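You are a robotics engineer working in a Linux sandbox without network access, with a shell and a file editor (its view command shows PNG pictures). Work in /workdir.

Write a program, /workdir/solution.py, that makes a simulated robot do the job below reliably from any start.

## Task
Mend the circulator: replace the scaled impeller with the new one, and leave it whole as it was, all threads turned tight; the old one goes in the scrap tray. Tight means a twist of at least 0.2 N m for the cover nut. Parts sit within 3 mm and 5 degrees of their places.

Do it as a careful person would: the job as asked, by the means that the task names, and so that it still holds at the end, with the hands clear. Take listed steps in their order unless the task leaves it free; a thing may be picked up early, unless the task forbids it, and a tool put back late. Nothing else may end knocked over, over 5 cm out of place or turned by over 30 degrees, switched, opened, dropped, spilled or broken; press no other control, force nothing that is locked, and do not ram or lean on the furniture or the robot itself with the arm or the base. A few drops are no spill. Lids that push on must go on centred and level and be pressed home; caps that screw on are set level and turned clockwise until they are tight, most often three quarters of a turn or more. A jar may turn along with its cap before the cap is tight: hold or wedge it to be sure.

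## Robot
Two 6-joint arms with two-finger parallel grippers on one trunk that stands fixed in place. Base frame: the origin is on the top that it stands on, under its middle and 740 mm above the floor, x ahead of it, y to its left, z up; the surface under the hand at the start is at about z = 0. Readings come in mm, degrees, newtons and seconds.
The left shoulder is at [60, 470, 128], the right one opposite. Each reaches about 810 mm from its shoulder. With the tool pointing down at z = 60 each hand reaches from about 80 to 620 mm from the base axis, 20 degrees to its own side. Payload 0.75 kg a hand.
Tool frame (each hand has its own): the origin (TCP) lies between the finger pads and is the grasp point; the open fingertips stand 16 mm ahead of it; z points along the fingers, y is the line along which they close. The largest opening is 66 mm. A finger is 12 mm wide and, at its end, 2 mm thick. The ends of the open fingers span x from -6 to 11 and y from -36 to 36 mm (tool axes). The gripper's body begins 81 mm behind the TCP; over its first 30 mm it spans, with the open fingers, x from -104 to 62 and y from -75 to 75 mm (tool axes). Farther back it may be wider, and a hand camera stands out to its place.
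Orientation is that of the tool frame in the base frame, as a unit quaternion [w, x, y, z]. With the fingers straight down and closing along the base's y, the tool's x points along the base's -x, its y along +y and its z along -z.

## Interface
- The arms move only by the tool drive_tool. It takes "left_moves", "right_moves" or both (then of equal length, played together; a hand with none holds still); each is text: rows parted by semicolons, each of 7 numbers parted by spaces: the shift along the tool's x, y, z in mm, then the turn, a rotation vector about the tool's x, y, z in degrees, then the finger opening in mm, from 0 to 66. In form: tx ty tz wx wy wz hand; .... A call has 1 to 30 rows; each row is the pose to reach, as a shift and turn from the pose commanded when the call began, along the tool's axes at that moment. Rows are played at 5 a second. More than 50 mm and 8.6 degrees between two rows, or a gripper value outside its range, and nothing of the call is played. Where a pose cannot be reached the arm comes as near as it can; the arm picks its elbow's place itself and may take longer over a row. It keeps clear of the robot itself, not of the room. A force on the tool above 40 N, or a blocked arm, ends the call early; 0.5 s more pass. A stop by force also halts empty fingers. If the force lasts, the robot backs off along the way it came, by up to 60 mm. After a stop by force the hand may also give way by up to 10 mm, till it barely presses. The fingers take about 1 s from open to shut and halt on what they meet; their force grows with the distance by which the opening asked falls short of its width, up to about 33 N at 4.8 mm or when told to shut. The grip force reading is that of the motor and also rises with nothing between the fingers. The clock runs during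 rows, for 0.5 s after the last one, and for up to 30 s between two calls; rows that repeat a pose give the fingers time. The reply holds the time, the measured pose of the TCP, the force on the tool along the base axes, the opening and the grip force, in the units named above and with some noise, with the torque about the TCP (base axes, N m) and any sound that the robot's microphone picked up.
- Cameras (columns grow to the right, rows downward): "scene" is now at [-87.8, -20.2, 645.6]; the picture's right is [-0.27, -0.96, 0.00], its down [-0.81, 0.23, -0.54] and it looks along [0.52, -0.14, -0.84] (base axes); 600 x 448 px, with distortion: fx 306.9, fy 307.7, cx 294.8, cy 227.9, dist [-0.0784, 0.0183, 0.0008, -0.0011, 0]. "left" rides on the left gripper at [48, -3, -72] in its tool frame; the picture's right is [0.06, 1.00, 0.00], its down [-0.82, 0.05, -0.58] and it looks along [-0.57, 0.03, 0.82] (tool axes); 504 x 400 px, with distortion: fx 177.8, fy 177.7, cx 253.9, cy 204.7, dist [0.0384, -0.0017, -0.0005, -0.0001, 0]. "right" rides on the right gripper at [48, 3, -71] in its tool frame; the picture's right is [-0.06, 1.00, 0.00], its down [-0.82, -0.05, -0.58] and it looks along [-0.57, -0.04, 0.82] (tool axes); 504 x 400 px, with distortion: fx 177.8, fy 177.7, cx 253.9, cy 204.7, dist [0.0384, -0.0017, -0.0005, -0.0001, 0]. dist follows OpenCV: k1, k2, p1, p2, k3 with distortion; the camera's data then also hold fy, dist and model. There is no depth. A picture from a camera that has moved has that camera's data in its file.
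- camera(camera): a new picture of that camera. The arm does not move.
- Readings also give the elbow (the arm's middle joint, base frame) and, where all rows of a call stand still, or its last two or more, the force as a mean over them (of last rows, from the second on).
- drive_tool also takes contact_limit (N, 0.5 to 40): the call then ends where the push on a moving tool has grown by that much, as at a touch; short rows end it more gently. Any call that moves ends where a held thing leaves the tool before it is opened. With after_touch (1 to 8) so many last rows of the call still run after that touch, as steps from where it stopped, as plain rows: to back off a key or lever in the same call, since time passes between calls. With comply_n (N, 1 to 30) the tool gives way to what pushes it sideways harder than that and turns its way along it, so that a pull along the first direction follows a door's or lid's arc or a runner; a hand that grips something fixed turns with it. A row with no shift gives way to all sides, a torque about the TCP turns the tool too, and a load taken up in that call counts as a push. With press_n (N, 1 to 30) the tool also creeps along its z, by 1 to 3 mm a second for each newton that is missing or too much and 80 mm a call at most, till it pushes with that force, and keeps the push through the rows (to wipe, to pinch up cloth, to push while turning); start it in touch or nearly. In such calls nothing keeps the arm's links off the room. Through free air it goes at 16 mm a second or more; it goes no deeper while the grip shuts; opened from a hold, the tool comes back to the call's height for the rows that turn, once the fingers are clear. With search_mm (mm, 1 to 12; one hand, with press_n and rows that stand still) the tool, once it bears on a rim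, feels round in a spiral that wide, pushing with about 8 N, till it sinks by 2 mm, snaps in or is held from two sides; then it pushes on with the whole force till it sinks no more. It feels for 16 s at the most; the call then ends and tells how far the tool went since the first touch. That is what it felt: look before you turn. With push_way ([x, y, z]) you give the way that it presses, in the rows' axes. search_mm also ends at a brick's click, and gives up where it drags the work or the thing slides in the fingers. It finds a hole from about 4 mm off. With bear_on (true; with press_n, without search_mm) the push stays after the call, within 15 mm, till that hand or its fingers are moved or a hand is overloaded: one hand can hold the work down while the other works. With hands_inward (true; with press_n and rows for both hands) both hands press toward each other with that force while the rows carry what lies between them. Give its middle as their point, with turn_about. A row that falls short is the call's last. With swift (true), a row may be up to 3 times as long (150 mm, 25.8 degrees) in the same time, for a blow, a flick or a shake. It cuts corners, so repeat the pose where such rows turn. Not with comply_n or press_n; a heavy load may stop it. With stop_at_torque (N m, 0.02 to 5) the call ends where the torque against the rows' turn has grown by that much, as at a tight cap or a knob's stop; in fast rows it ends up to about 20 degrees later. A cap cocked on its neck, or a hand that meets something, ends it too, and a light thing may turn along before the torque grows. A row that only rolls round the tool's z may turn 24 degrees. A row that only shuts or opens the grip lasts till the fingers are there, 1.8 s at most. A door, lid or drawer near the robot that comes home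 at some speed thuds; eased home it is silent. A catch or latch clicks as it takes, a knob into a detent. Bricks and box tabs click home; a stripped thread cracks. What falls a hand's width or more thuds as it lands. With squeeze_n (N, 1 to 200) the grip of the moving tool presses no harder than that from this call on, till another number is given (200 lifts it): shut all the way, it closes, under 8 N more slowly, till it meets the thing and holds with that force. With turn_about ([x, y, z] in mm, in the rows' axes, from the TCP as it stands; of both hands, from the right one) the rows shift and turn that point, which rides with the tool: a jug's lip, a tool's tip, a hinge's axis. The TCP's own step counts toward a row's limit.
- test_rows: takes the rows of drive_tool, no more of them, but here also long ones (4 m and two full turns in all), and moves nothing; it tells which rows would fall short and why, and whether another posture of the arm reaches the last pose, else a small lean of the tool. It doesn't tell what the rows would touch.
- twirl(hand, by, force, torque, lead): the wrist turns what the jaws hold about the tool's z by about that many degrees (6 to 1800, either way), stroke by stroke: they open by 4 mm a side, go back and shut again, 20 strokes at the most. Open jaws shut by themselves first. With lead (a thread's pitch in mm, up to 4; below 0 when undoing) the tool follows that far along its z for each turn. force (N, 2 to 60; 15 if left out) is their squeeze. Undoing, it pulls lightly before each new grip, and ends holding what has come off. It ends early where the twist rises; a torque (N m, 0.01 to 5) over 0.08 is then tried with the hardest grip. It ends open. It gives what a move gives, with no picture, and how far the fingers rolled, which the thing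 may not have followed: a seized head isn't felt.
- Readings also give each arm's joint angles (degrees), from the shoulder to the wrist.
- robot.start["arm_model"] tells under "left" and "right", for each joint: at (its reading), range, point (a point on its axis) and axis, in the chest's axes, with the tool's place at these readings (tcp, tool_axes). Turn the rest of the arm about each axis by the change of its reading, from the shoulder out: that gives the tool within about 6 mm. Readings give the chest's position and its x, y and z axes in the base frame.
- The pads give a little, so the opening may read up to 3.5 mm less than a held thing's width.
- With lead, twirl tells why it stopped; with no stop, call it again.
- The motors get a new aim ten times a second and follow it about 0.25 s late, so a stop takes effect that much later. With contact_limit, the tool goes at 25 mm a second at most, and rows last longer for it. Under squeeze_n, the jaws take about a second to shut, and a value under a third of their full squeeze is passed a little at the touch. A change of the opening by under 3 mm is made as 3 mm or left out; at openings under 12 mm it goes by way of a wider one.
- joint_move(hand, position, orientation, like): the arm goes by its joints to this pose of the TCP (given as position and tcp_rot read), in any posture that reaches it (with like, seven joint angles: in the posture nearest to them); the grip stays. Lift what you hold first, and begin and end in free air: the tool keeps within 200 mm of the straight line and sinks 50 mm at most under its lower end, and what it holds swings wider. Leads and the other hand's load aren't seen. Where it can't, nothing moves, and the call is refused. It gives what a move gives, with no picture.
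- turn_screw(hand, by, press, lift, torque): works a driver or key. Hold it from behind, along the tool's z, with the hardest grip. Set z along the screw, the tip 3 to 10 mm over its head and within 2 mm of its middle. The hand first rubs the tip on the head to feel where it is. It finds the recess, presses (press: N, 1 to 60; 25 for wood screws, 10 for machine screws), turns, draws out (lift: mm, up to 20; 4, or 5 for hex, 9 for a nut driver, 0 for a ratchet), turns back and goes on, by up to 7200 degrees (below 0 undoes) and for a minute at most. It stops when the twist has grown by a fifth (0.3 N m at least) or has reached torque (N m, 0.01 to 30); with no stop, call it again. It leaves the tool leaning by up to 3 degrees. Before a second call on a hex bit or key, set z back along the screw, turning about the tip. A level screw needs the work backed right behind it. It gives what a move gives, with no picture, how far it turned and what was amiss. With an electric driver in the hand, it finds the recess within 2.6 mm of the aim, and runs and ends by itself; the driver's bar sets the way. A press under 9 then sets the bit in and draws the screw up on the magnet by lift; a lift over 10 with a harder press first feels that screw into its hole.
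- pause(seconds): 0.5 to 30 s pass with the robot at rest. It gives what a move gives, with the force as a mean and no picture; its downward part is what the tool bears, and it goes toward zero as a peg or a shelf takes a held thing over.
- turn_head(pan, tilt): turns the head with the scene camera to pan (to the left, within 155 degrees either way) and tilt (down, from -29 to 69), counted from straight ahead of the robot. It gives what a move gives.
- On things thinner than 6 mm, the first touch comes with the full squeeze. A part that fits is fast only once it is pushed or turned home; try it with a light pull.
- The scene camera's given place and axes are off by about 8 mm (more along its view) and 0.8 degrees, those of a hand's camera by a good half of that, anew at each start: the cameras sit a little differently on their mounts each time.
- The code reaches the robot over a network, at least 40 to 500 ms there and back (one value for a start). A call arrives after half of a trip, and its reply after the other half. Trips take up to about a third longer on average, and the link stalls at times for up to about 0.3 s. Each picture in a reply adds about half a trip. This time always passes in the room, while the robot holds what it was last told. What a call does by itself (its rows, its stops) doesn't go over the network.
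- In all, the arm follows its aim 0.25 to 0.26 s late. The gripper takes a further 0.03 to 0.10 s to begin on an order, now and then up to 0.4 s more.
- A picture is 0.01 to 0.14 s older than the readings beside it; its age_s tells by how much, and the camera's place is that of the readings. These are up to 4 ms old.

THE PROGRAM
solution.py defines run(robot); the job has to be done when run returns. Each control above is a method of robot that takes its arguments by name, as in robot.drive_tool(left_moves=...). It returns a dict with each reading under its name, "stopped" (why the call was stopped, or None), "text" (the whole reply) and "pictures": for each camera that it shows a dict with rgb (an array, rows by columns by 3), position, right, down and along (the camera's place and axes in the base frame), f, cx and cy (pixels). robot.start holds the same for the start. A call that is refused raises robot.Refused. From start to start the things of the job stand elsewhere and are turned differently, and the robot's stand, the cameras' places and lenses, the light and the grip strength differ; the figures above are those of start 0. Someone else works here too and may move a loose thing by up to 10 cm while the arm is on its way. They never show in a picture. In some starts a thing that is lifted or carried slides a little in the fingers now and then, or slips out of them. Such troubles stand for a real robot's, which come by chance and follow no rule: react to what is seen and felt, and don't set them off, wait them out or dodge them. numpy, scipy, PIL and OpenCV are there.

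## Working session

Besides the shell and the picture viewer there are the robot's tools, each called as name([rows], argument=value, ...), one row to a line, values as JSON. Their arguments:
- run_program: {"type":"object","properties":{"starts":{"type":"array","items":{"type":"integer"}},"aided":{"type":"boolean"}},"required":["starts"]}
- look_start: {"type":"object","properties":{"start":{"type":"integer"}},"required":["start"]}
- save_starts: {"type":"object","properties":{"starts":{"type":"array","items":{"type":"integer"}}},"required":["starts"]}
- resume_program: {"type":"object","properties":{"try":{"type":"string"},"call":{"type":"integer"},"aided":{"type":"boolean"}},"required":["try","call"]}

Start 0 reads:
time: 0.0
left_position: [293.9, 198.3, 290.8]
left_tcp_rot: [-0.006, 0.001, 1.0, 0.007]
left_wrist_force: [0.0, 0.5, 0.1]
left_moment: [0.02, -0.02, 0.0]
left_width: 65.9
left_grip_force: 0.0
left_joint angles: [49.3, 1.9, 0.0, 75.6, 0.0, 103.6, 49.1]
left_elbow: [105.0, 416.9, 426.0]
right_position: [274.8, -85.7, 289.1]
right_tcp_rot: [-0.006, -0.005, 1.0, -0.009]
right_wrist_force: [0.8, 0.1, 0.3]
right_moment: [-0.02, 0.03, 0.0]
right_width: 65.9
right_grip_force: 0.0
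right_joint angles: [60.7, 20.8, 0.0, 49.4, 0.1, 111.1, 60.2]
right_elbow: [139.9, -328.1, 387.0]
chest position: [-0.0, 0.1, 128.0]
chest axes: [[1.0, 0.0004, 0.0], [-0.0004, 1.0, 0.0], [0.0, 0.0, 1.0]]
head pan, tilt: [-15.6, 57.6]
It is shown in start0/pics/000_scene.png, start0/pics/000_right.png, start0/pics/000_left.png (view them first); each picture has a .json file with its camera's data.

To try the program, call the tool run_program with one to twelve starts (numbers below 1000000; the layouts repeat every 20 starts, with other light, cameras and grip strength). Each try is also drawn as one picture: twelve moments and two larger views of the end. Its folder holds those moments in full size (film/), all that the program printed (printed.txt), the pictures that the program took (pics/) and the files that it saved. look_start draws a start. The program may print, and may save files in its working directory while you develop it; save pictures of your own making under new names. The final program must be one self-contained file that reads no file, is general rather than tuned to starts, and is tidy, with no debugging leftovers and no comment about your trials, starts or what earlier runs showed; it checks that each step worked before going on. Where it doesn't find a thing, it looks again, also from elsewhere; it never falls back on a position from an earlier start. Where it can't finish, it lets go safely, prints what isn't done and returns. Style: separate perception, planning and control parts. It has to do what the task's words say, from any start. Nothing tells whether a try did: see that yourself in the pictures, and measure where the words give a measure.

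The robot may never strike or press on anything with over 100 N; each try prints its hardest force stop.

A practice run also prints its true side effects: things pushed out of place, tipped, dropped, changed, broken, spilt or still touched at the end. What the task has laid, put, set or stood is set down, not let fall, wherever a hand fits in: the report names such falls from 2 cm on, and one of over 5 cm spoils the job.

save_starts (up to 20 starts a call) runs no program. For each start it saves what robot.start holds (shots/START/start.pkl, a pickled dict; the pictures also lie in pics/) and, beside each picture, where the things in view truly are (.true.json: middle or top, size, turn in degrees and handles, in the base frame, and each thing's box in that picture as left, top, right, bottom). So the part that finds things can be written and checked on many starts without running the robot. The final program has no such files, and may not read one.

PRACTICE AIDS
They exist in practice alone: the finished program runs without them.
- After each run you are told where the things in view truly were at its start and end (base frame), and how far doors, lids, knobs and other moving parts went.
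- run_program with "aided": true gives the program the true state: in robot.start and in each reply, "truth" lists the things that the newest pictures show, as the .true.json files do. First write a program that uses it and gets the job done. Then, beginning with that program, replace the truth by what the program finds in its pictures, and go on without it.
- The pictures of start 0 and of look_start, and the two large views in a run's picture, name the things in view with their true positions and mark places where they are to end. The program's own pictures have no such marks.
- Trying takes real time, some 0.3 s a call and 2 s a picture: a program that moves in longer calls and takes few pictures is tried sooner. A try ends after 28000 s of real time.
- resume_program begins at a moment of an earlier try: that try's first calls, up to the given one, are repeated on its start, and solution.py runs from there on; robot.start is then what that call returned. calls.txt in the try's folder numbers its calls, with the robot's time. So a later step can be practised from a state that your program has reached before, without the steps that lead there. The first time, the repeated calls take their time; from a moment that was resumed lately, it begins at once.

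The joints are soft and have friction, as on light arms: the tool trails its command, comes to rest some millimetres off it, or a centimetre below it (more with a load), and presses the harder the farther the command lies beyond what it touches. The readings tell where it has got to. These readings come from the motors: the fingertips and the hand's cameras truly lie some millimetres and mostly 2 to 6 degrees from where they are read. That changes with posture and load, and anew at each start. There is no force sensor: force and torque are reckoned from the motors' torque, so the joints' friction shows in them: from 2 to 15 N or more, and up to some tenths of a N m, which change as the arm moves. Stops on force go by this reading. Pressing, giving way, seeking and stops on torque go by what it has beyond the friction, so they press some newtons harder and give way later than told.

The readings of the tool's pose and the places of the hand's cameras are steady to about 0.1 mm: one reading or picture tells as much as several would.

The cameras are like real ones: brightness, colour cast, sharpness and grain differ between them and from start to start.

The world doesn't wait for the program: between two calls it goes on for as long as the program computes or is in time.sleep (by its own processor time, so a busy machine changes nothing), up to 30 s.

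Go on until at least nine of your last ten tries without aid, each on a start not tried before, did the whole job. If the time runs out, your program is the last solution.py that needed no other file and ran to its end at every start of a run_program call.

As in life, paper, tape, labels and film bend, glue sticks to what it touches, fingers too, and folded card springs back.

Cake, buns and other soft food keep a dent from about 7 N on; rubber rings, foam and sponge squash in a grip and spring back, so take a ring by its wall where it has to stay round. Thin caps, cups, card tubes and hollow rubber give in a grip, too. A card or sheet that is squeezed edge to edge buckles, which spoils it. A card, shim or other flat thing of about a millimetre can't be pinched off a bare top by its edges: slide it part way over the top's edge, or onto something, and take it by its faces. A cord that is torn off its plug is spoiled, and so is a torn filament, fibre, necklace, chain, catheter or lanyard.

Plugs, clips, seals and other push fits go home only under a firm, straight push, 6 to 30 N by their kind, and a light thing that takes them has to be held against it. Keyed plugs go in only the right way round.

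```bash
cd /workdir; ls -laR . | head -50; cat start0/pics/*.json; nproc; free -g; python3 -V; pip list 2>/dev/null
```

```text
.:
total 16
drwxr-xr-x  4 agent agent 4096 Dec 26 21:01 .
drwxr-xr-x 22 root  root  4096 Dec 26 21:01 ..
drwxr-xr-x  2 agent agent 4096 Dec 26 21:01 pics
drwxr-xr-x  3 agent agent 4096 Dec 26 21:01 start0

./pics:
total 8
drwxr-xr-x 2 agent agent 4096 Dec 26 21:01 .
drwxr-xr-x 4 agent agent 4096 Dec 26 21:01 ..

./start0:
total 12
drwxr-xr-x 3 agent agent 4096 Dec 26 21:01 .
drwxr-xr-x 4 agent agent 4096 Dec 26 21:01 ..
drwxr-xr-x 2 agent agent 4096 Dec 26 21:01 pics

./start0/pics:
total 916
drwxr-xr-x 2 agent agent   4096 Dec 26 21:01 .
drwxr-xr-x 3 agent agent   4096 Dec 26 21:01 ..
-rw-r--r-- 1 agent agent    273 Jan  1  1970 000_left.json
-rw-r--r-- 1 agent agent 252035 Jan  1  1970 000_left.png
-rw-r--r-- 1 agent agent    277 Jan  1  1970 000_right.json
-rw-r--r-- 1 agent agent 266174 Jan  1  1970 000_right.png
-rw-r--r-- 1 agent agent    275 Jan  1  1970 000_scene.json
-rw-r--r-- 1 agent agent 396364 Jan  1  1970 000_scene.png
{"position": [248.1, 194.6, 363.5], "right": [-0.0573, 0.9983, 0.0146], "down": [0.823, 0.039, 0.5669], "along": [0.5653, 0.0445, -0.8237], "f": 177.8, "cx": 253.9, "cy": 204.7, "fy": 177.7, "dist": [0.0384, -0.0017, -0.0005, -0.0001, 0], "model": "radial", "age_s": 0.053}{"position": [228.2, -82.8, 361.1], "right": [0.0497, 0.9986, -0.0197], "down": [0.8233, -0.0298, 0.5669], "along": [0.5656, -0.0443, -0.8235], "f": 177.8, "cx": 253.9, "cy": 204.7, "fy": 177.7, "dist": [0.0384, -0.0017, -0.0005, -0.0001, 0], "model": "radial", "age_s": 0.047}{"position": [-87.8, -20.2, 645.6], "right": [-0.2688, -0.9632, 0.0], "down": [-0.8131, 0.2269, -0.5361], "along": [0.5164, -0.1441, -0.8441], "f": 306.9, "cx": 294.8, "cy":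 227.9, "fy": 307.7, "dist": [-0.0784, 0.0183, 0.0008, -0.0011, 0], "model": "radial", "age_s": 0.035}2
               total        used        free      shared  buff/cache   available
Mem:               3           0           3           0           0           3
Swap:              0           0           0
Python 3.13.15
```

View /workdir/start0/pics/000_scene.png

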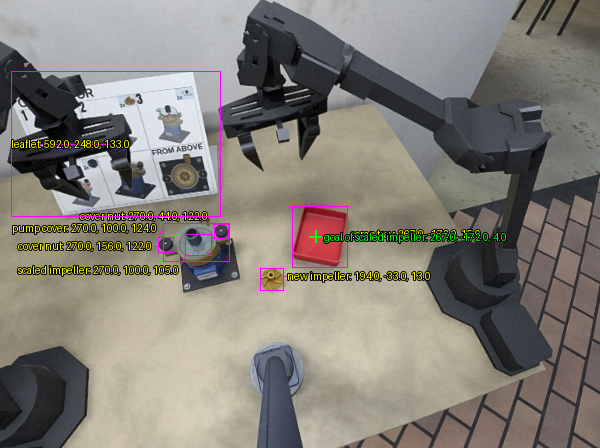

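View /workdir/start0/pics/000_right.png

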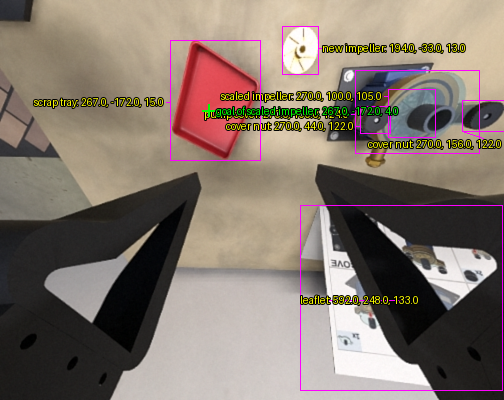

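View /workdir/start0/pics/000_left.png

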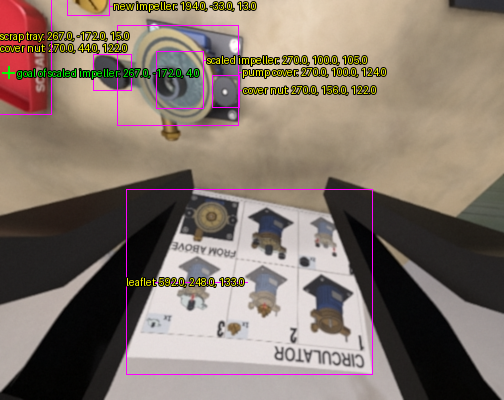

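save_starts(starts=[0,1,2,3,4,5,6,7,8,9,10,11,12,13,14,15,16,17,18,19])

```text
shots/0: start.pkl, pics/000_scene.true.json, pics/000_right.true.json, pics/000_left.true.json
shots/1: start.pkl, pics/000_scene.true.json, pics/000_right.true.json, pics/000_left.true.json
shots/2: start.pkl, pics/000_scene.true.json, pics/000_right.true.json, pics/000_left.true.json
shots/3: start.pkl, pics/000_scene.true.json, pics/000_right.true.json, pics/000_left.true.json
shots/4: start.pkl, pics/000_scene.true.json, pics/000_right.true.json, pics/000_left.true.json
shots/5: start.pkl, pics/000_scene.true.json, pics/000_right.true.json, pics/000_left.true.json
shots/6: start.pkl, pics/000_scene.true.json, pics/000_right.true.json, pics/000_left.true.json
shots/7: start.pkl, pics/000_scene.true.json, pics/000_right.true.json, pics/000_left.true.json
shots/8: start.pkl, pics/000_scene.true.json, pics/000_right.true.json, pics/000_left.true.json
shots/9: start.pkl, pics/000_scene.true.json, pics/000_right.true.json, pics/000_left.true.json
shots/10: start.pkl, pics/000_scene.true.json, pics/000_right.true.json, pics/000_left.true.json
shots/11: start.pkl, pics/000_scene.true.json, pics/000_right.true.json, pics/000_left.true.json
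shots/12: start.pkl, pics/000_scene.true.json, pics/000_right.true.json, pics/000_left.true.json
shots/13: start.pkl, pics/000_scene.true.json, pics/000_right.true.json, pics/000_left.true.json
shots/14: start.pkl, pics/000_scene.true.json, pics/000_right.true.json, pics/000_left.true.json
shots/15: start.pkl, pics/000_scene.true.json, pics/000_right.true.json, pics/000_left.true.json
shots/16: start.pkl, pics/000_scene.true.json, pics/000_right.true.json, pics/000_left.true.json
shots/17: start.pkl, pics/000_scene.true.json, pics/000_right.true.json, pics/000_left.true.json
shots/18: start.pkl, pics/000_scene.true.json, pics/000_right.true.json, pics/000_left.true.json
shots/19: start.pkl, pics/000_scene.true.json, pics/000_right.true.json, pics/000_left.true.json
```

```bash
cd /workdir; ls -R shots | head -40; python3 -c "
import numpy, scipy, cv2, PIL; print(numpy.__version__, scipy.__version__, cv2.__version__, PIL.__version__)"; python3 -c "import matplotlib"; python3 -c "import torch"; python3 -c "import sklearn"; which gcc
```

```text
shots:
0
1
10
11
12
13
14
15
16
17
18
19
2
3
4
5
6
7
8
9

shots/0:
pics
start.pkl

shots/0/pics:
000_left.json
000_left.png
000_left.true.json
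000_right.json
000_right.png
000_right.true.json
000_scene.json
000_scene.png
000_scene.true.json

shots/1:
pics
start.pkl
2.3.5 1.16.1 4.12.0 12.3.0Traceback (most recent call last):
  File "<string>", line 1, in <module>
    import matplotlib
ModuleNotFoundError: No module named 'matplotlib'
Traceback (most recent call last):
  File "<string>", line 1, in <module>
    import torch
ModuleNotFoundError: No module named 'torch'
Traceback (most recent call last):
  File "<string>", line 1, in <module>
    import sklearn
ModuleNotFoundError: No module named 'sklearn'
which: no gcc in (/usr/local/sbin:/usr/local/bin:/usr/sbin:/usr/bin:/sbin:/bin)
```

```bash
cd /workdir; cat shots/0/pics/000_scene.true.json; echo; python3 -c "
import pickle,json
d=pickle.load(open('shots/0/start.pkl','rb'))
for k,v in d.items():
    if k=='pictures':
        for c,p in v.items(): print(c,{a:(b if a!='rgb' else b.shape) for a,b in p.items()})
    else: print(k,repr(v))
"
for i in $(seq 0 19); do python3 - <<E
import json,pickle
t=json.load(open('shots/$i/pics/000_scene.true.json'))
d=pickle.load(open('shots/$i/start.pkl','rb'))
print($i,d['left_position'],d['right_position'],d.get('head pan, tilt'))
for x in (t if isinstance(t,list) else t.get('things',t)):
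    print('   ',{k:v for k,v in x.items() if k not in('box',)})
E
done | head -90
```

```text
{"time_s": 0.0, "things": [{"name": "new impeller", "centre": [194.0, -33.0, 13.0], "size": [52.0, 52.0, 26.0], "yaw": 66.0, "tilt": 0, "foot_top_z": [0.0, 26.0], "box": [260, 268, 283, 290]}, {"name": "pump cover", "centre": [270.0, 100.0, 124.0], "size": [134.0, 84.0, 36.0], "yaw": -90.0, "tilt": 0, "foot_top_z": [106.0, 142.0], "box": [163, 223, 229, 261]}, {"name": "cover nut", "centre": [270.0, 156.0, 122.0], "size": [26.0, 26.0, 16.0], "yaw": -90.0, "tilt": 0, "foot_top_z": [114.0, 130.0], "box": [158, 237, 173, 252]}, {"name": "cover nut", "centre": [270.0, 44.0, 122.0], "size": [26.0, 26.0, 16.0], "yaw": -90.0, "tilt": 0, "foot_top_z": [114.0, 130.0], "box": [214, 224, 228, 238]}, {"name": "scaled impeller", "centre": [270.0, 100.0, 105.0], "size": [52.0, 52.0, 26.0], "yaw": -90.0, "tilt": 0, "foot_top_z": [92.0, 118.0], "box": [185, 234, 211, 255]}, {"name": "scrap tray", "top": [267.0, -172.0, 4.0], "size": [128.0, 98.0], "yaw": 152.0}, {"name": "scrap tray", "centre": [267.0, -172.0, 15.0], "size": [140.0, 110.0, 30.0], "yaw": 152.0, "tilt": 0, "foot_top_z": [0.0, 30.0], "box": [292, 206, 347, 267]}, {"name": "leaflet", "centre": [592.0, 248.0, 133.0], "size": [420.0, 193.0, 265.0], "yaw": -96.0, "tilt": 0, "foot_top_z": [0.0, 265.0], "box": [11, 71, 220, 216]}]}
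stopped None
text 'time: 0.0\nleft_position: [293.9, 198.3, 290.8]\nleft_tcp_rot: [-0.006, 0.001, 1.0, 0.007]\nleft_wrist_force: [0.0, 0.5, 0.1]\nleft_moment: [0.02, -0.02, 0.0]\nleft_width: 65.9\nleft_grip_force: 0.0\nleft_joint angles: [49.3, 1.9, 0.0, 75.6, 0.0, 103.6, 49.1]\nleft_elbow: [105.0, 416.9, 426.0]\nright_position: [274.8, -85.7, 289.1]\nright_tcp_rot: [-0.006, -0.005, 1.0, -0.009]\nright_wrist_force: [0.8, 0.1, 0.3]\nright_moment: [-0.02, 0.03, 0.0]\nright_width: 65.9\nright_grip_force: 0.0\nright_joint angles: [60.7, 20.8, 0.0, 49.4, 0.1, 111.1, 60.2]\nright_elbow: [139.9, -328.1, 387.0]\nchest position: [-0.0, 0.1, 128.0]\nchest axes: [[1.0, 0.0004, 0.0], [-0.0004, 1.0, 0.0], [0.0, 0.0, 1.0]]\nhead pan, tilt: [-15.6, 57.6]'
time 0.0
left_position [293.9, 198.3, 290.8]
left_tcp_rot [-0.006, 0.001, 1.0, 0.007]
left_wrist_force [0.0, 0.5, 0.1]
left_moment [0.02, -0.02, 0.0]
left_width 65.9
left_grip_force 0.0
left_joint angles [49.3, 1.9, 0.0, 75.6, 0.0, 103.6, 49.1]
left_elbow [105.0, 416.9, 426.0]
right_position [274.8, -85.7, 289.1]
right_tcp_rot [-0.006, -0.005, 1.0, -0.009]
right_wrist_force [0.8, 0.1, 0.3]
right_moment [-0.02, 0.03, 0.0]
right_width 65.9
right_grip_force 0.0
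right_joint angles [60.7, 20.8, 0.0, 49.4, 0.1, 111.1, 60.2]
right_elbow [139.9, -328.1, 387.0]
chest position [-0.0, 0.1, 128.0]
chest axes [[1.0, 0.0004, 0.0], [-0.0004, 1.0, 0.0], [0.0, 0.0, 1.0]]
head pan, tilt [-15.6, 57.6]
scene {'position': array([-87.8, -20.2, 645.6]), 'right': array([-0.2688, -0.9632,  0.    ]), 'down': array([-0.8131,  0.2269, -0.5361]), 'along': array([ 0.5164, -0.1441, -0.8441]), 'f': 306.9, 'cx': 294.8, 'cy': 227.9, 'fy': 307.7, 'dist': array([-0.0784,  0.0183,  0.0008, -0.0011,  0.    ]), 'model': 'radial', 'age_s': 0.035, 'rgb': (448, 600, 3)}
right {'position': array([228.2, -82.8, 361.1]), 'right': array([ 0.0497,  0.9986, -0.0197]), 'down': array([ 0.8233, -0.0298,  0.5669]), 'along': array([ 0.5656, -0.0443, -0.8235]), 'f': 177.8, 'cx': 253.9, 'cy': 204.7, 'fy': 177.7, 'dist': array([ 0.0384, -0.0017, -0.0005, -0.0001,  0.    ]), 'model': 'radial', 'age_s': 0.047, 'rgb': (400, 504, 3)}
left {'position': array([248.1, 194.6, 363.5]), 'right': array([-0.0573,  0.9983,  0.0146]), 'down': array([0.823 , 0.039 , 0.5669]), 'along': array([ 0.5653,  0.0445, -0.8237]), 'f': 177.8, 'cx': 253.9, 'cy': 204.7, 'fy': 177.7, 'dist': array([ 0.0384, -0.0017, -0.0005, -0.0001,  0.    ]), 'model': 'radial', 'age_s': 0.053, 'rgb': (400, 504, 3)}
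arm_model {'left': {'at': [49.31, 1.93, 0.0, 75.6, -0.01, 103.57, 49.08], 'range': [[-175.0, 175.0], [-104.0, 70.0], [0.0, 0.0], [2.0, 178.0], [-175.0, 175.0], [-105.0, 126.0], [-175.0, 175.0]], 'point': [[60.0, 470.0, -48.0], [60.0, 470.0, 0.0], [60.0, 470.0, 0.0], [105.4, 417.2, 297.9], [232.7, 269.2, 341.1], [296.4, 195.1, 362.6], [295.1, 196.7, 257.9]], 'axis': [[0.0, 0.0, -1.0], [0.7582, 0.652, 0.0], [0.0, 0.0, 0.0], [0.7582, 0.652, 0.0], [-0.6366, 0.7403, -0.216], [0.7582, 0.652, 0.0002], [0.0124, -0.0147, 0.9998]], 'slides': [False, False, False, False, False, False, False], 'tcp': [294.0, 198.1, 162.9], 'tool_axes': [[-0.9999, 0.003, 0.0117], [0.0032, 0.9999, 0.0146], [-0.0116, 0.0147, -0.9998]]}, 'right': {'at': [60.73, 20.84, 0.0, 49.35, 0.11, 111.07, 60.17], 'range': [[-175.0, 175.0], [-104.0, 70.0], [0.0, 0.0], [2.0, 178.0], [-175.0, 175.0], [-105.0, 126.0], [-175.0, 175.0]], 'point': [[60.0, -470.0, -48.0], [60.0, -470.0, 0.0], [60.0, -470.0, 0.0], [139.4, -328.3, 259.2], [231.4, -164.2, 327.0], [277.4, -82.1, 360.9], [276.1, -84.0, 256.1]], 'axis': [[0.0, 0.0, 1.0], [-0.8723, 0.4889, 0.0], [0.0, 0.0, 0.0], [-0.8723, 0.4889, 0.0], [0.46, 0.8207, 0.3388], [-0.8727, 0.4883, 0.0019], [-0.0124, -0.0183, -0.9998]], 'slides': [False, False, False, False, False, False, False], 'tcp': [275.0, -85.8, 161.2], 'tool_axes': [[-0.9999, -0.0096, 0.0118], [-0.0098, 0.9998, -0.0182], [-0.0116, -0.0183, -0.9998]]}}
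0 [293.9, 198.3, 290.8] [274.8, -85.7, 289.1] [-15.6, 57.6]
    {'name': 'new impeller', 'centre': [194.0, -33.0, 13.0], 'size': [52.0, 52.0, 26.0], 'yaw': 66.0, 'tilt': 0, 'foot_top_z': [0.0, 26.0]}
    {'name': 'pump cover', 'centre': [270.0, 100.0, 124.0], 'size': [134.0, 84.0, 36.0], 'yaw': -90.0, 'tilt': 0, 'foot_top_z': [106.0, 142.0]}
    {'name': 'cover nut', 'centre': [270.0, 156.0, 122.0], 'size': [26.0, 26.0, 16.0], 'yaw': -90.0, 'tilt': 0, 'foot_top_z': [114.0, 130.0]}
    {'name': 'cover nut', 'centre': [270.0, 44.0, 122.0], 'size': [26.0, 26.0, 16.0], 'yaw': -90.0, 'tilt': 0, 'foot_top_z': [114.0, 130.0]}
    {'name': 'scaled impeller', 'centre': [270.0, 100.0, 105.0], 'size': [52.0, 52.0, 26.0], 'yaw': -90.0, 'tilt': 0, 'foot_top_z': [92.0, 118.0]}
    {'name': 'scrap tray', 'top': [267.0, -172.0, 4.0], 'size': [128.0, 98.0], 'yaw': 152.0}
    {'name': 'scrap tray', 'centre': [267.0, -172.0, 15.0], 'size': [140.0, 110.0, 30.0], 'yaw': 152.0, 'tilt': 0, 'foot_top_z': [0.0, 30.0]}
    {'name': 'leaflet', 'centre': [592.0, 248.0, 133.0], 'size': [420.0, 193.0, 265.0], 'yaw': -96.0, 'tilt': 0, 'foot_top_z': [0.0, 265.0]}
1 [306.6, 176.4, 290.1] [270.9, -99.9, 290.1] [8.7, 64.2]
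    {'name': 'new impeller', 'centre': [194.0, -38.0, 13.0], 'size': [52.0, 52.0, 26.0], 'yaw': 85.0, 'tilt': 0, 'foot_top_z': [0.0, 26.0]}
    {'name': 'pump cover', 'centre': [270.0, 100.0, 124.0], 'size': [134.0, 84.0, 36.0], 'yaw': -90.0, 'tilt': 0, 'foot_top_z': [106.0, 142.0]}
    {'name': 'cover nut', 'centre': [270.0, 156.0, 122.0], 'size': [26.0, 26.0, 16.0], 'yaw': -90.0, 'tilt': 0, 'foot_top_z': [114.0, 130.0]}
    {'name': 'cover nut', 'centre': [270.0, 44.0, 122.0], 'size': [26.0, 26.0, 16.0], 'yaw': -90.0, 'tilt': 0, 'foot_top_z': [114.0, 130.0]}
    {'name': 'scaled impeller', 'centre': [270.0, 100.0, 105.0], 'size': [52.0, 52.0, 26.0], 'yaw': -90.0, 'tilt': 0, 'foot_top_z': [92.0, 118.0]}
    {'name': 'scrap tray', 'top': [370.0, -150.0, 4.0], 'size': [128.0, 98.0], 'yaw': -90.0}
    {'name': 'leaflet', 'centre': [514.0, 253.0, 133.0], 'size': [420.0, 193.0, 265.0], 'yaw': -106.0, 'tilt': 0, 'foot_top_z': [0.0, 265.0]}
    {'name': 'scrap tray', 'centre': [370.0, -150.0, 15.0], 'size': [140.0, 110.0, 30.0], 'yaw': -90.0, 'tilt': 0, 'foot_top_z': [0.0, 30.0]}
2 [396.1, 469.1, 284.2] [308.5, -372.5, 291.6] [-7.1, 66.8]
    {'name': 'new impeller', 'centre': [246.0, -48.0, 13.0], 'size': [52.0, 52.0, 26.0], 'yaw': -39.0, 'tilt': 0, 'foot_top_z': [0.0, 26.0]}
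    {'name': 'pump cover', 'centre': [120.0, -50.0, 124.0], 'size': [134.0, 84.0, 36.0], 'yaw': -90.0, 'tilt': 0, 'foot_top_z': [106.0, 142.0]}
    {'name': 'cover nut', 'centre': [120.0, 6.0, 122.0], 'size': [26.0, 26.0, 16.0], 'yaw': -90.0, 'tilt': 0, 'foot_top_z': [114.0, 130.0]}
    {'name': 'cover nut', 'centre': [120.0, -106.0, 122.0], 'size': [26.0, 26.0, 16.0], 'yaw': -90.0, 'tilt': 0, 'foot_top_z': [114.0, 130.0]}
    {'name': 'scaled impeller', 'centre': [120.0, -50.0, 105.0], 'size': [52.0, 52.0, 26.0], 'yaw': -90.0, 'tilt': 0, 'foot_top_z': [92.0, 118.0]}
    {'name': 'scrap tray', 'top': [220.0, -300.0, 4.0], 'size': [128.0, 98.0], 'yaw': -90.0}
    {'name': 'scrap tray', 'centre': [220.0, -300.0, 15.0], 'size': [140.0, 110.0, 30.0], 'yaw': -90.0, 'tilt': 0, 'foot_top_z': [0.0, 30.0]}
    {'name': 'leaflet', 'centre': [380.0, 229.0, 133.0], 'size': [420.0, 193.0, 265.0], 'yaw': -98.0, 'tilt': 0, 'foot_top_z': [0.0, 265.0]}
3 [294.9, 195.9, 290.9] [284.9, -45.5, 289.2] [2.0, 61.4]
    {'name': 'new impeller', 'centre': [272.0, 188.0, 13.0], 'size': [52.0, 52.0, 26.0], 'yaw': -5.0, 'tilt': 0, 'foot_top_z': [0.0, 26.0]}
    {'name': 'pump cover', 'centre': [220.0, 50.0, 124.0], 'size': [134.0, 84.0, 36.0], 'yaw': -90.0, 'tilt': 0, 'foot_top_z': [106.0, 142.0]}
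    {'name': 'cover nut', 'centre': [220.0, 106.0, 122.0], 'size': [26.0, 26.0, 16.0], 'yaw': -90.0, 'tilt': 0, 'foot_top_z': [114.0, 130.0]}
    {'name': 'cover nut', 'centre': [220.0, -6.0, 122.0], 'size': [26.0, 26.0, 16.0], 'yaw': -90.0, 'tilt': 0, 'foot_top_z': [114.0, 130.0]}
    {'name': 'scaled impeller', 'centre': [220.0, 50.0, 105.0], 'size': [52.0, 52.0, 26.0], 'yaw': -90.0, 'tilt': 0, 'foot_top_z': [92.0, 118.0]}
    {'name': 'scrap tray', 'top': [165.0, -194.0, 4.0], 'size': [128.0, 98.0], 'yaw': 148.0}
    {'name': 'leaflet', 'centre': [454.0, 248.0, 133.0], 'size': [420.0, 193.0, 265.0], 'yaw': -82.0, 'tilt': 0, 'foot_top_z': [0.0, 265.0]}
    {'name': 'scrap tray', 'centre': [165.0, -194.0, 15.0], 'size': [140.0, 110.0, 30.0], 'yaw': 148.0, 'tilt': 0, 'foot_top_z': [0.0, 30.0]}
4 [318.4, 154.8, 290.0] [281.6, -60.3, 288.9] [-7.7, 62.7]
    {'name': 'new impeller', 'centre': [116.0, -159.0, 13.0], 'size': [52.0, 52.0, 26.0], 'yaw': -154.0, 'tilt': 0, 'foot_top_z': [0.0, 26.0]}
    {'name': 'pump cover', 'centre': [270.0, 100.0, 124.0], 'size': [134.0, 84.0, 36.0], 'yaw': -90.0, 'tilt': 0, 'foot_top_z': [106.0, 142.0]}
    {'name': 'cover nut', 'centre': [270.0, 156.0, 122.0], 'size': [26.0, 26.0, 16.0], 'yaw': -90.0, 'tilt': 0, 'foot_top_z': [114.0, 130.0]}
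    {'name': 'cover nut', 'centre': [270.0, 44.0, 122.0], 'size': [26.0, 26.0, 16.0], 'yaw': -90.0, 'tilt': 0, 'foot_top_z': [114.0, 130.0]}
    {'name': 'scaled impeller', 'centre': [270.0, 100.0, 105.0], 'size': [52.0, 52.0, 26.0], 'yaw': -90.0, 'tilt': 0, 'foot_top_z': [92.0, 118.0]}
    {'name': 'scrap tray', 'top': [338.0, -56.0, 4.0], 'size': [128.0, 98.0], 'yaw': -88.0}
    {'name': 'scrap tray', 'centre': [338.0, -56.0, 15.0], 'size': [140.0, 110.0, 30.0], 'yaw': -88.0, 'tilt': 0, 'foot_top_z': [0.0, 30.0]}
    {'name': 'leaflet', 'centre': [559.0, 289.0, 133.0], 'size': [420.0, 193.0, 265.0], 'yaw': -90.0, 'tilt': 0, 'foot_top_z': [0.0, 265.0]}
5 [396.4, 469.0, 283.3] [278.8, -217.9, 291.4] [-5.9, 64.3]
    {'name': 'new impeller', 'centre': [199.0, -112.0, 13.0], 'size': [52.0, 52.0, 26.0], 'yaw': 88.0, 'tilt': 0, 'foot_top_z': [0.0, 26.0]}
    {'name': 'pump cover', 'centre': [220.0, 0.0, 124.0], 'size': [134.0, 84.0, 36.0], 'yaw': -90.0, 'tilt': 0, 'foot_top_z': [106.0, 142.0]}
    {'name': 'cover nut', 'centre': [220.0, 56.0, 122.0], 'size': [26.0, 26.0, 16.0], 'yaw': -90.0, 'tilt': 0, 'foot_top_z': [114.0, 130.0]}
    {'name': 'cover nut', 'centre': [220.0, -56.0, 122.0], 'size': [26.0, 26.0, 16.0], 'yaw': -90.0, 'tilt': 0, 'foot_top_z': [114.0, 130.0]}
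    {'name': 'scaled impeller', 'centre': [220.0, 0.0, 105.0], 'size': [52.0, 52.0, 26.0], 'yaw': -90.0, 'tilt': 0, 'foot_top_z': [92.0, 118.0]}
    {'name': 'scrap tray', 'top': [176.0, -245.0, 4.0], 'size': [128.0, 98.0], 'yaw': -158.0}
    {'name': 'scrap tray', 'centre': [176.0, -245.0, 15.0], 'size': [140.0, 110.0, 30.0], 'yaw': -158.0, 'tilt': 0, 'foot_top_z': [0.0, 30.0]}
    {'name': 'leaflet', 'centre': [490.0, 116.0, 133.0], 'size': [420.0, 193.0, 265.0], 'yaw': -106.0, 'tilt': 0, 'foot_top_z': [0.0, 265.0]}
6 [396.3, 471.6, 283.7] [332.7, -292.9, 291.4] [-5.3, 68.8]
    {'name': 'new impeller', 'centre': [109.0, -136.0, 13.0], 'size': [52.0, 52.0, 26.0], 'yaw': -122.0, 'tilt': 0, 'foot_top_z': [0.0, 26.0]}
    {'name': 'pump cover', 'centre': [220.0, 0.0, 124.0], 'size': [134.0, 84.0, 36.0], 'yaw': -90.0, 'tilt': 0, 'foot_top_z': [106.0, 142.0]}
    {'name': 'cover nut', 'centre': [220.0, 56.0, 122.0], 'size': [26.0, 26.0, 16.0], 'yaw': -90.0, 'tilt': 0, 'foot_top_z': [114.0, 130.0]}
    {'name': 'cover nut', 'centre': [220.0, -56.0, 122.0], 'size': [26.0, 26.0, 16.0], 'yaw': -90.0, 'tilt': 0, 'foot_top_z': [114.0, 130.0]}
    {'name': 'scaled impeller', 'centre': [220.0, 0.0, 105.0], 'size': [52.0, 52.0, 26.0], 'yaw': -90.0, 'tilt': 0, 'foot_top_z': [92.0, 118.0]}
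    {'name': 'scrap tray', 'top': [320.0, -250.0, 4.0], 'size': [128.0, 98.0], 'yaw': -90.0}
    {'name': 'scrap tray', 'centre': [320.0, -250.0, 15.0], 'size': [140.0, 110.0, 30.0], 'yaw': -90.0, 'tilt': 0, 'foot_top_z': [0.0, 30.0]}
    {'name': 'leaflet', 'centre': [461.0, 102.0, 133.0], 'size': [420.0, 193.0, 265.0], 'yaw': -103.0, 'tilt': 0, 'foot_top_z': [0.0, 265.0]}
7 [299.9, 469.5, 323.8] [249.0, -336.9, 348.3] [-38.7, 68.8]
    {'name': 'new impeller', 'centre': [166.0, -135.0, 13.0], 'size': [52.0, 52.0, 26.0], 'yaw': 27.0, 'tilt': 0, 'foot_top_z': [0.0, 26.0]}
    {'name': 'pump cover', 'centre': [120.0, 0.0, 124.0], 'size': [134.0, 84.0, 36.0], 'yaw': -90.0, 'tilt': 0, 'foot_top_z': [106.0, 142.0]}
    {'name': 'cover nut', 'centre': [120.0, 56.0, 122.0], 'size': [26.0, 26.0, 16.0], 'yaw': -90.0, 'tilt': 0, 'foot_top_z': [114.0, 130.0]}
    {'name': 'cover nut', 'centre': [120.0, -56.0, 122.0], 'size': [26.0, 26.0, 16.0], 'yaw': -90.0, 'tilt': 0, 'foot_top_z': [114.0, 130.0]}
    {'name': 'scaled impeller', 'centre': [120.0, 0.0, 105.0], 'size': [52.0, 52.0, 26.0], 'yaw': -90.0, 'tilt': 0, 'foot_top_z': [92.0, 118.0]}
    {'name': 'scrap tray', 'top': [58.0, -270.0, 4.0], 'size': [128.0, 98.0], 'yaw': 99.0}
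    {'name': 'leaflet', 'centre': [335.0, 264.0, 133.0], 'size': [420.0, 193.0, 265.0], 'yaw': -81.0, 'tilt': 0, 'foot_top_z': [0.0, 265.0]}
    {'name': 'scrap tray', 'centre': [58.0, -270.0, 15.0], 'size': [140.0, 110.0, 30.0], 'yaw': 99.0, 'tilt': 0, 'foot_top_z': [0.0, 30.0]}
8 [264.9, 116.0, 290.1] [273.3, -91.7, 289.7] [1.9, 60.0]
    {'name': 'new impeller', 'centre': [157.0, 0.0, 13.0], 'size': [52.0, 52.0, 26.0], 'yaw': -151.0, 'tilt': 0, 'foot_top_z': [0.0, 26.0]}
    {'name': 'pump cover', 'centre': [320.0, 50.0, 124.0], 'size': [134.0, 84.0, 36.0], 'yaw': -90.0, 'tilt': 0, 'foot_top_z': [106.0, 142.0]}
    {'name': 'cover nut', 'centre': [320.0, 106.0, 122.0], 'size': [26.0, 26.0, 16.0], 'yaw': -90.0, 'tilt': 0, 'foot_top_z': [114.0, 130.0]}
    {'name': 'cover nut', 'centre': [320.0, -6.0, 122.0], 'size': [26.0, 26.0, 16.0], 'yaw': -90.0, 'tilt': 0, 'foot_top_z': [114.0, 130.0]}
    {'name': 'scaled impeller', 'centre': [320.0, 50.0, 105.0], 'size': [52.0, 52.0, 26.0], 'yaw': -90.0, 'tilt': 0, 'foot_top_z': [92.0, 118.0]}
    {'name': 'scrap tray', 'top': [345.0, -159.0, 4.0], 'size': [128.0, 98.0], 'yaw': 7.0}
    {'name': 'scrap tray', 'centre': [345.0, -159.0, 15.0], 'size': [140.0, 110.0, 30.0], 'yaw': 7.0, 'tilt': 0, 'foot_top_z': [0.0, 30.0]}
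    {'name': 'leaflet', 'centre': [533.0, 208.0, 133.0], 'size': [420.0, 193.0, 265.0], 'yaw': -82.0, 'tilt': 0, 'foot_top_z': [0.0, 265.0]}
9 [317.0, 158.5, 290.0] [266.1, -111.5, 289.8] [6.0, 65.2]
    {'name': 'new impeller', 'centre': [77.0, -145.0, 13.0], 'size': [52.0, 52.0, 26.0], 'yaw': 11.0, 'tilt': 0, 'foot_top_z': [0.0, 26.0]}
    {'name': 'pump cover', 'centre': [270.0, 100.0, 124.0], 'size': [134.0, 84.0, 36.0], 'yaw': -90.0, 'tilt': 0, 'foot_top_z': [106.0, 142.0]}
    {'name': 'cover nut', 'centre': [270.0, 156.0, 122.0], 'size': [26.0, 26.0, 16.0], 'yaw': -90.0, 'tilt': 0, 'foot_top_z': [114.0, 130.0]}
    {'name': 'cover nut', 'centre': [270.0, 44.0, 122.0], 'size': [26.0, 26.0, 16.0], 'yaw': -90.0, 'tilt': 0, 'foot_top_z': [114.0, 130.0]}
    {'name': 'scaled impeller', 'centre': [270.0, 100.0, 105.0], 'size': [52.0, 52.0, 26.0], 'yaw': -90.0, 'tilt': 0, 'foot_top_z': [92.0, 118.0]}
    {'name': 'scrap tray', 'top': [370.0, -150.0, 4.0], 'size': [128.0, 98.0], 'yaw': -90.0}
    {'name': 'scrap tray', 'centre': [370.0, -150.0, 15.0], 'size': [140.0, 110.0, 30.0], 'yaw': -90.0, 'tilt': 0, 'foot_top_z': [0.0, 30.0]}
    {'name': 'leaflet', 'centre': [535.0, 317.0, 133.0], 'size': [420.0, 193.0, 265.0], 'yaw': -99.0, 'tilt': 0, 'foot_top_z': [0.0, 265.0]}Exception ignored on flushing sys.stdout:
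BrokenPipeError: [Errno 32] Broken pipe
Exception ignored on flushing sys.stdout:
BrokenPipeError: [Errno 32] Broken pipe
Exception ignored on flushing sys.stdout:
BrokenPipeError: [Errno 32] Broken pipe
Exception ignored on flushing sys.stdout:
BrokenPipeError: [Errno 32] Broken pipe
Exception ignored on flushing sys.stdout:
BrokenPipeError: [Errno 32] Broken pipe
Exception ignored on flushing sys.stdout:
BrokenPipeError: [Errno 32] Broken pipe
Exception ignored on flushing sys.stdout:
BrokenPipeError: [Errno 32] Broken pipe
Exception ignored on flushing sys.stdout:
BrokenPipeError: [Errno 32] Broken pipe
Exception ignored on flushing sys.stdout:
BrokenPipeError: [Errno 32] Broken pipe
Exception ignored on flushing sys.stdout:
BrokenPipeError: [Errno 32] Broken pipe
```

```bash
cd /workdir; mkdir -p tmp; python3 -c "
import cv2,numpy as np
for g in range(2):
  for h in range(2):
    ids=list(range(g*10+h*6,min(g*10+h*6+6,g*10+10)))
    ims=[cv2.imread(f'shots/{i}/pics/000_scene.png') for i in ids]
    for im,i in zip(ims,ids): cv2.putText(im,str(i),(5,25),0,0.9,(0,255,255),2)
    while len(ims)<6: ims.append(ims[0]*0)
    cv2.imwrite(f'tmp/sc{g}{h}.png',np.vstack([np.hstack(ims[:3]),np.hstack(ims[3:])]))
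"
```

```text
(no output)
```

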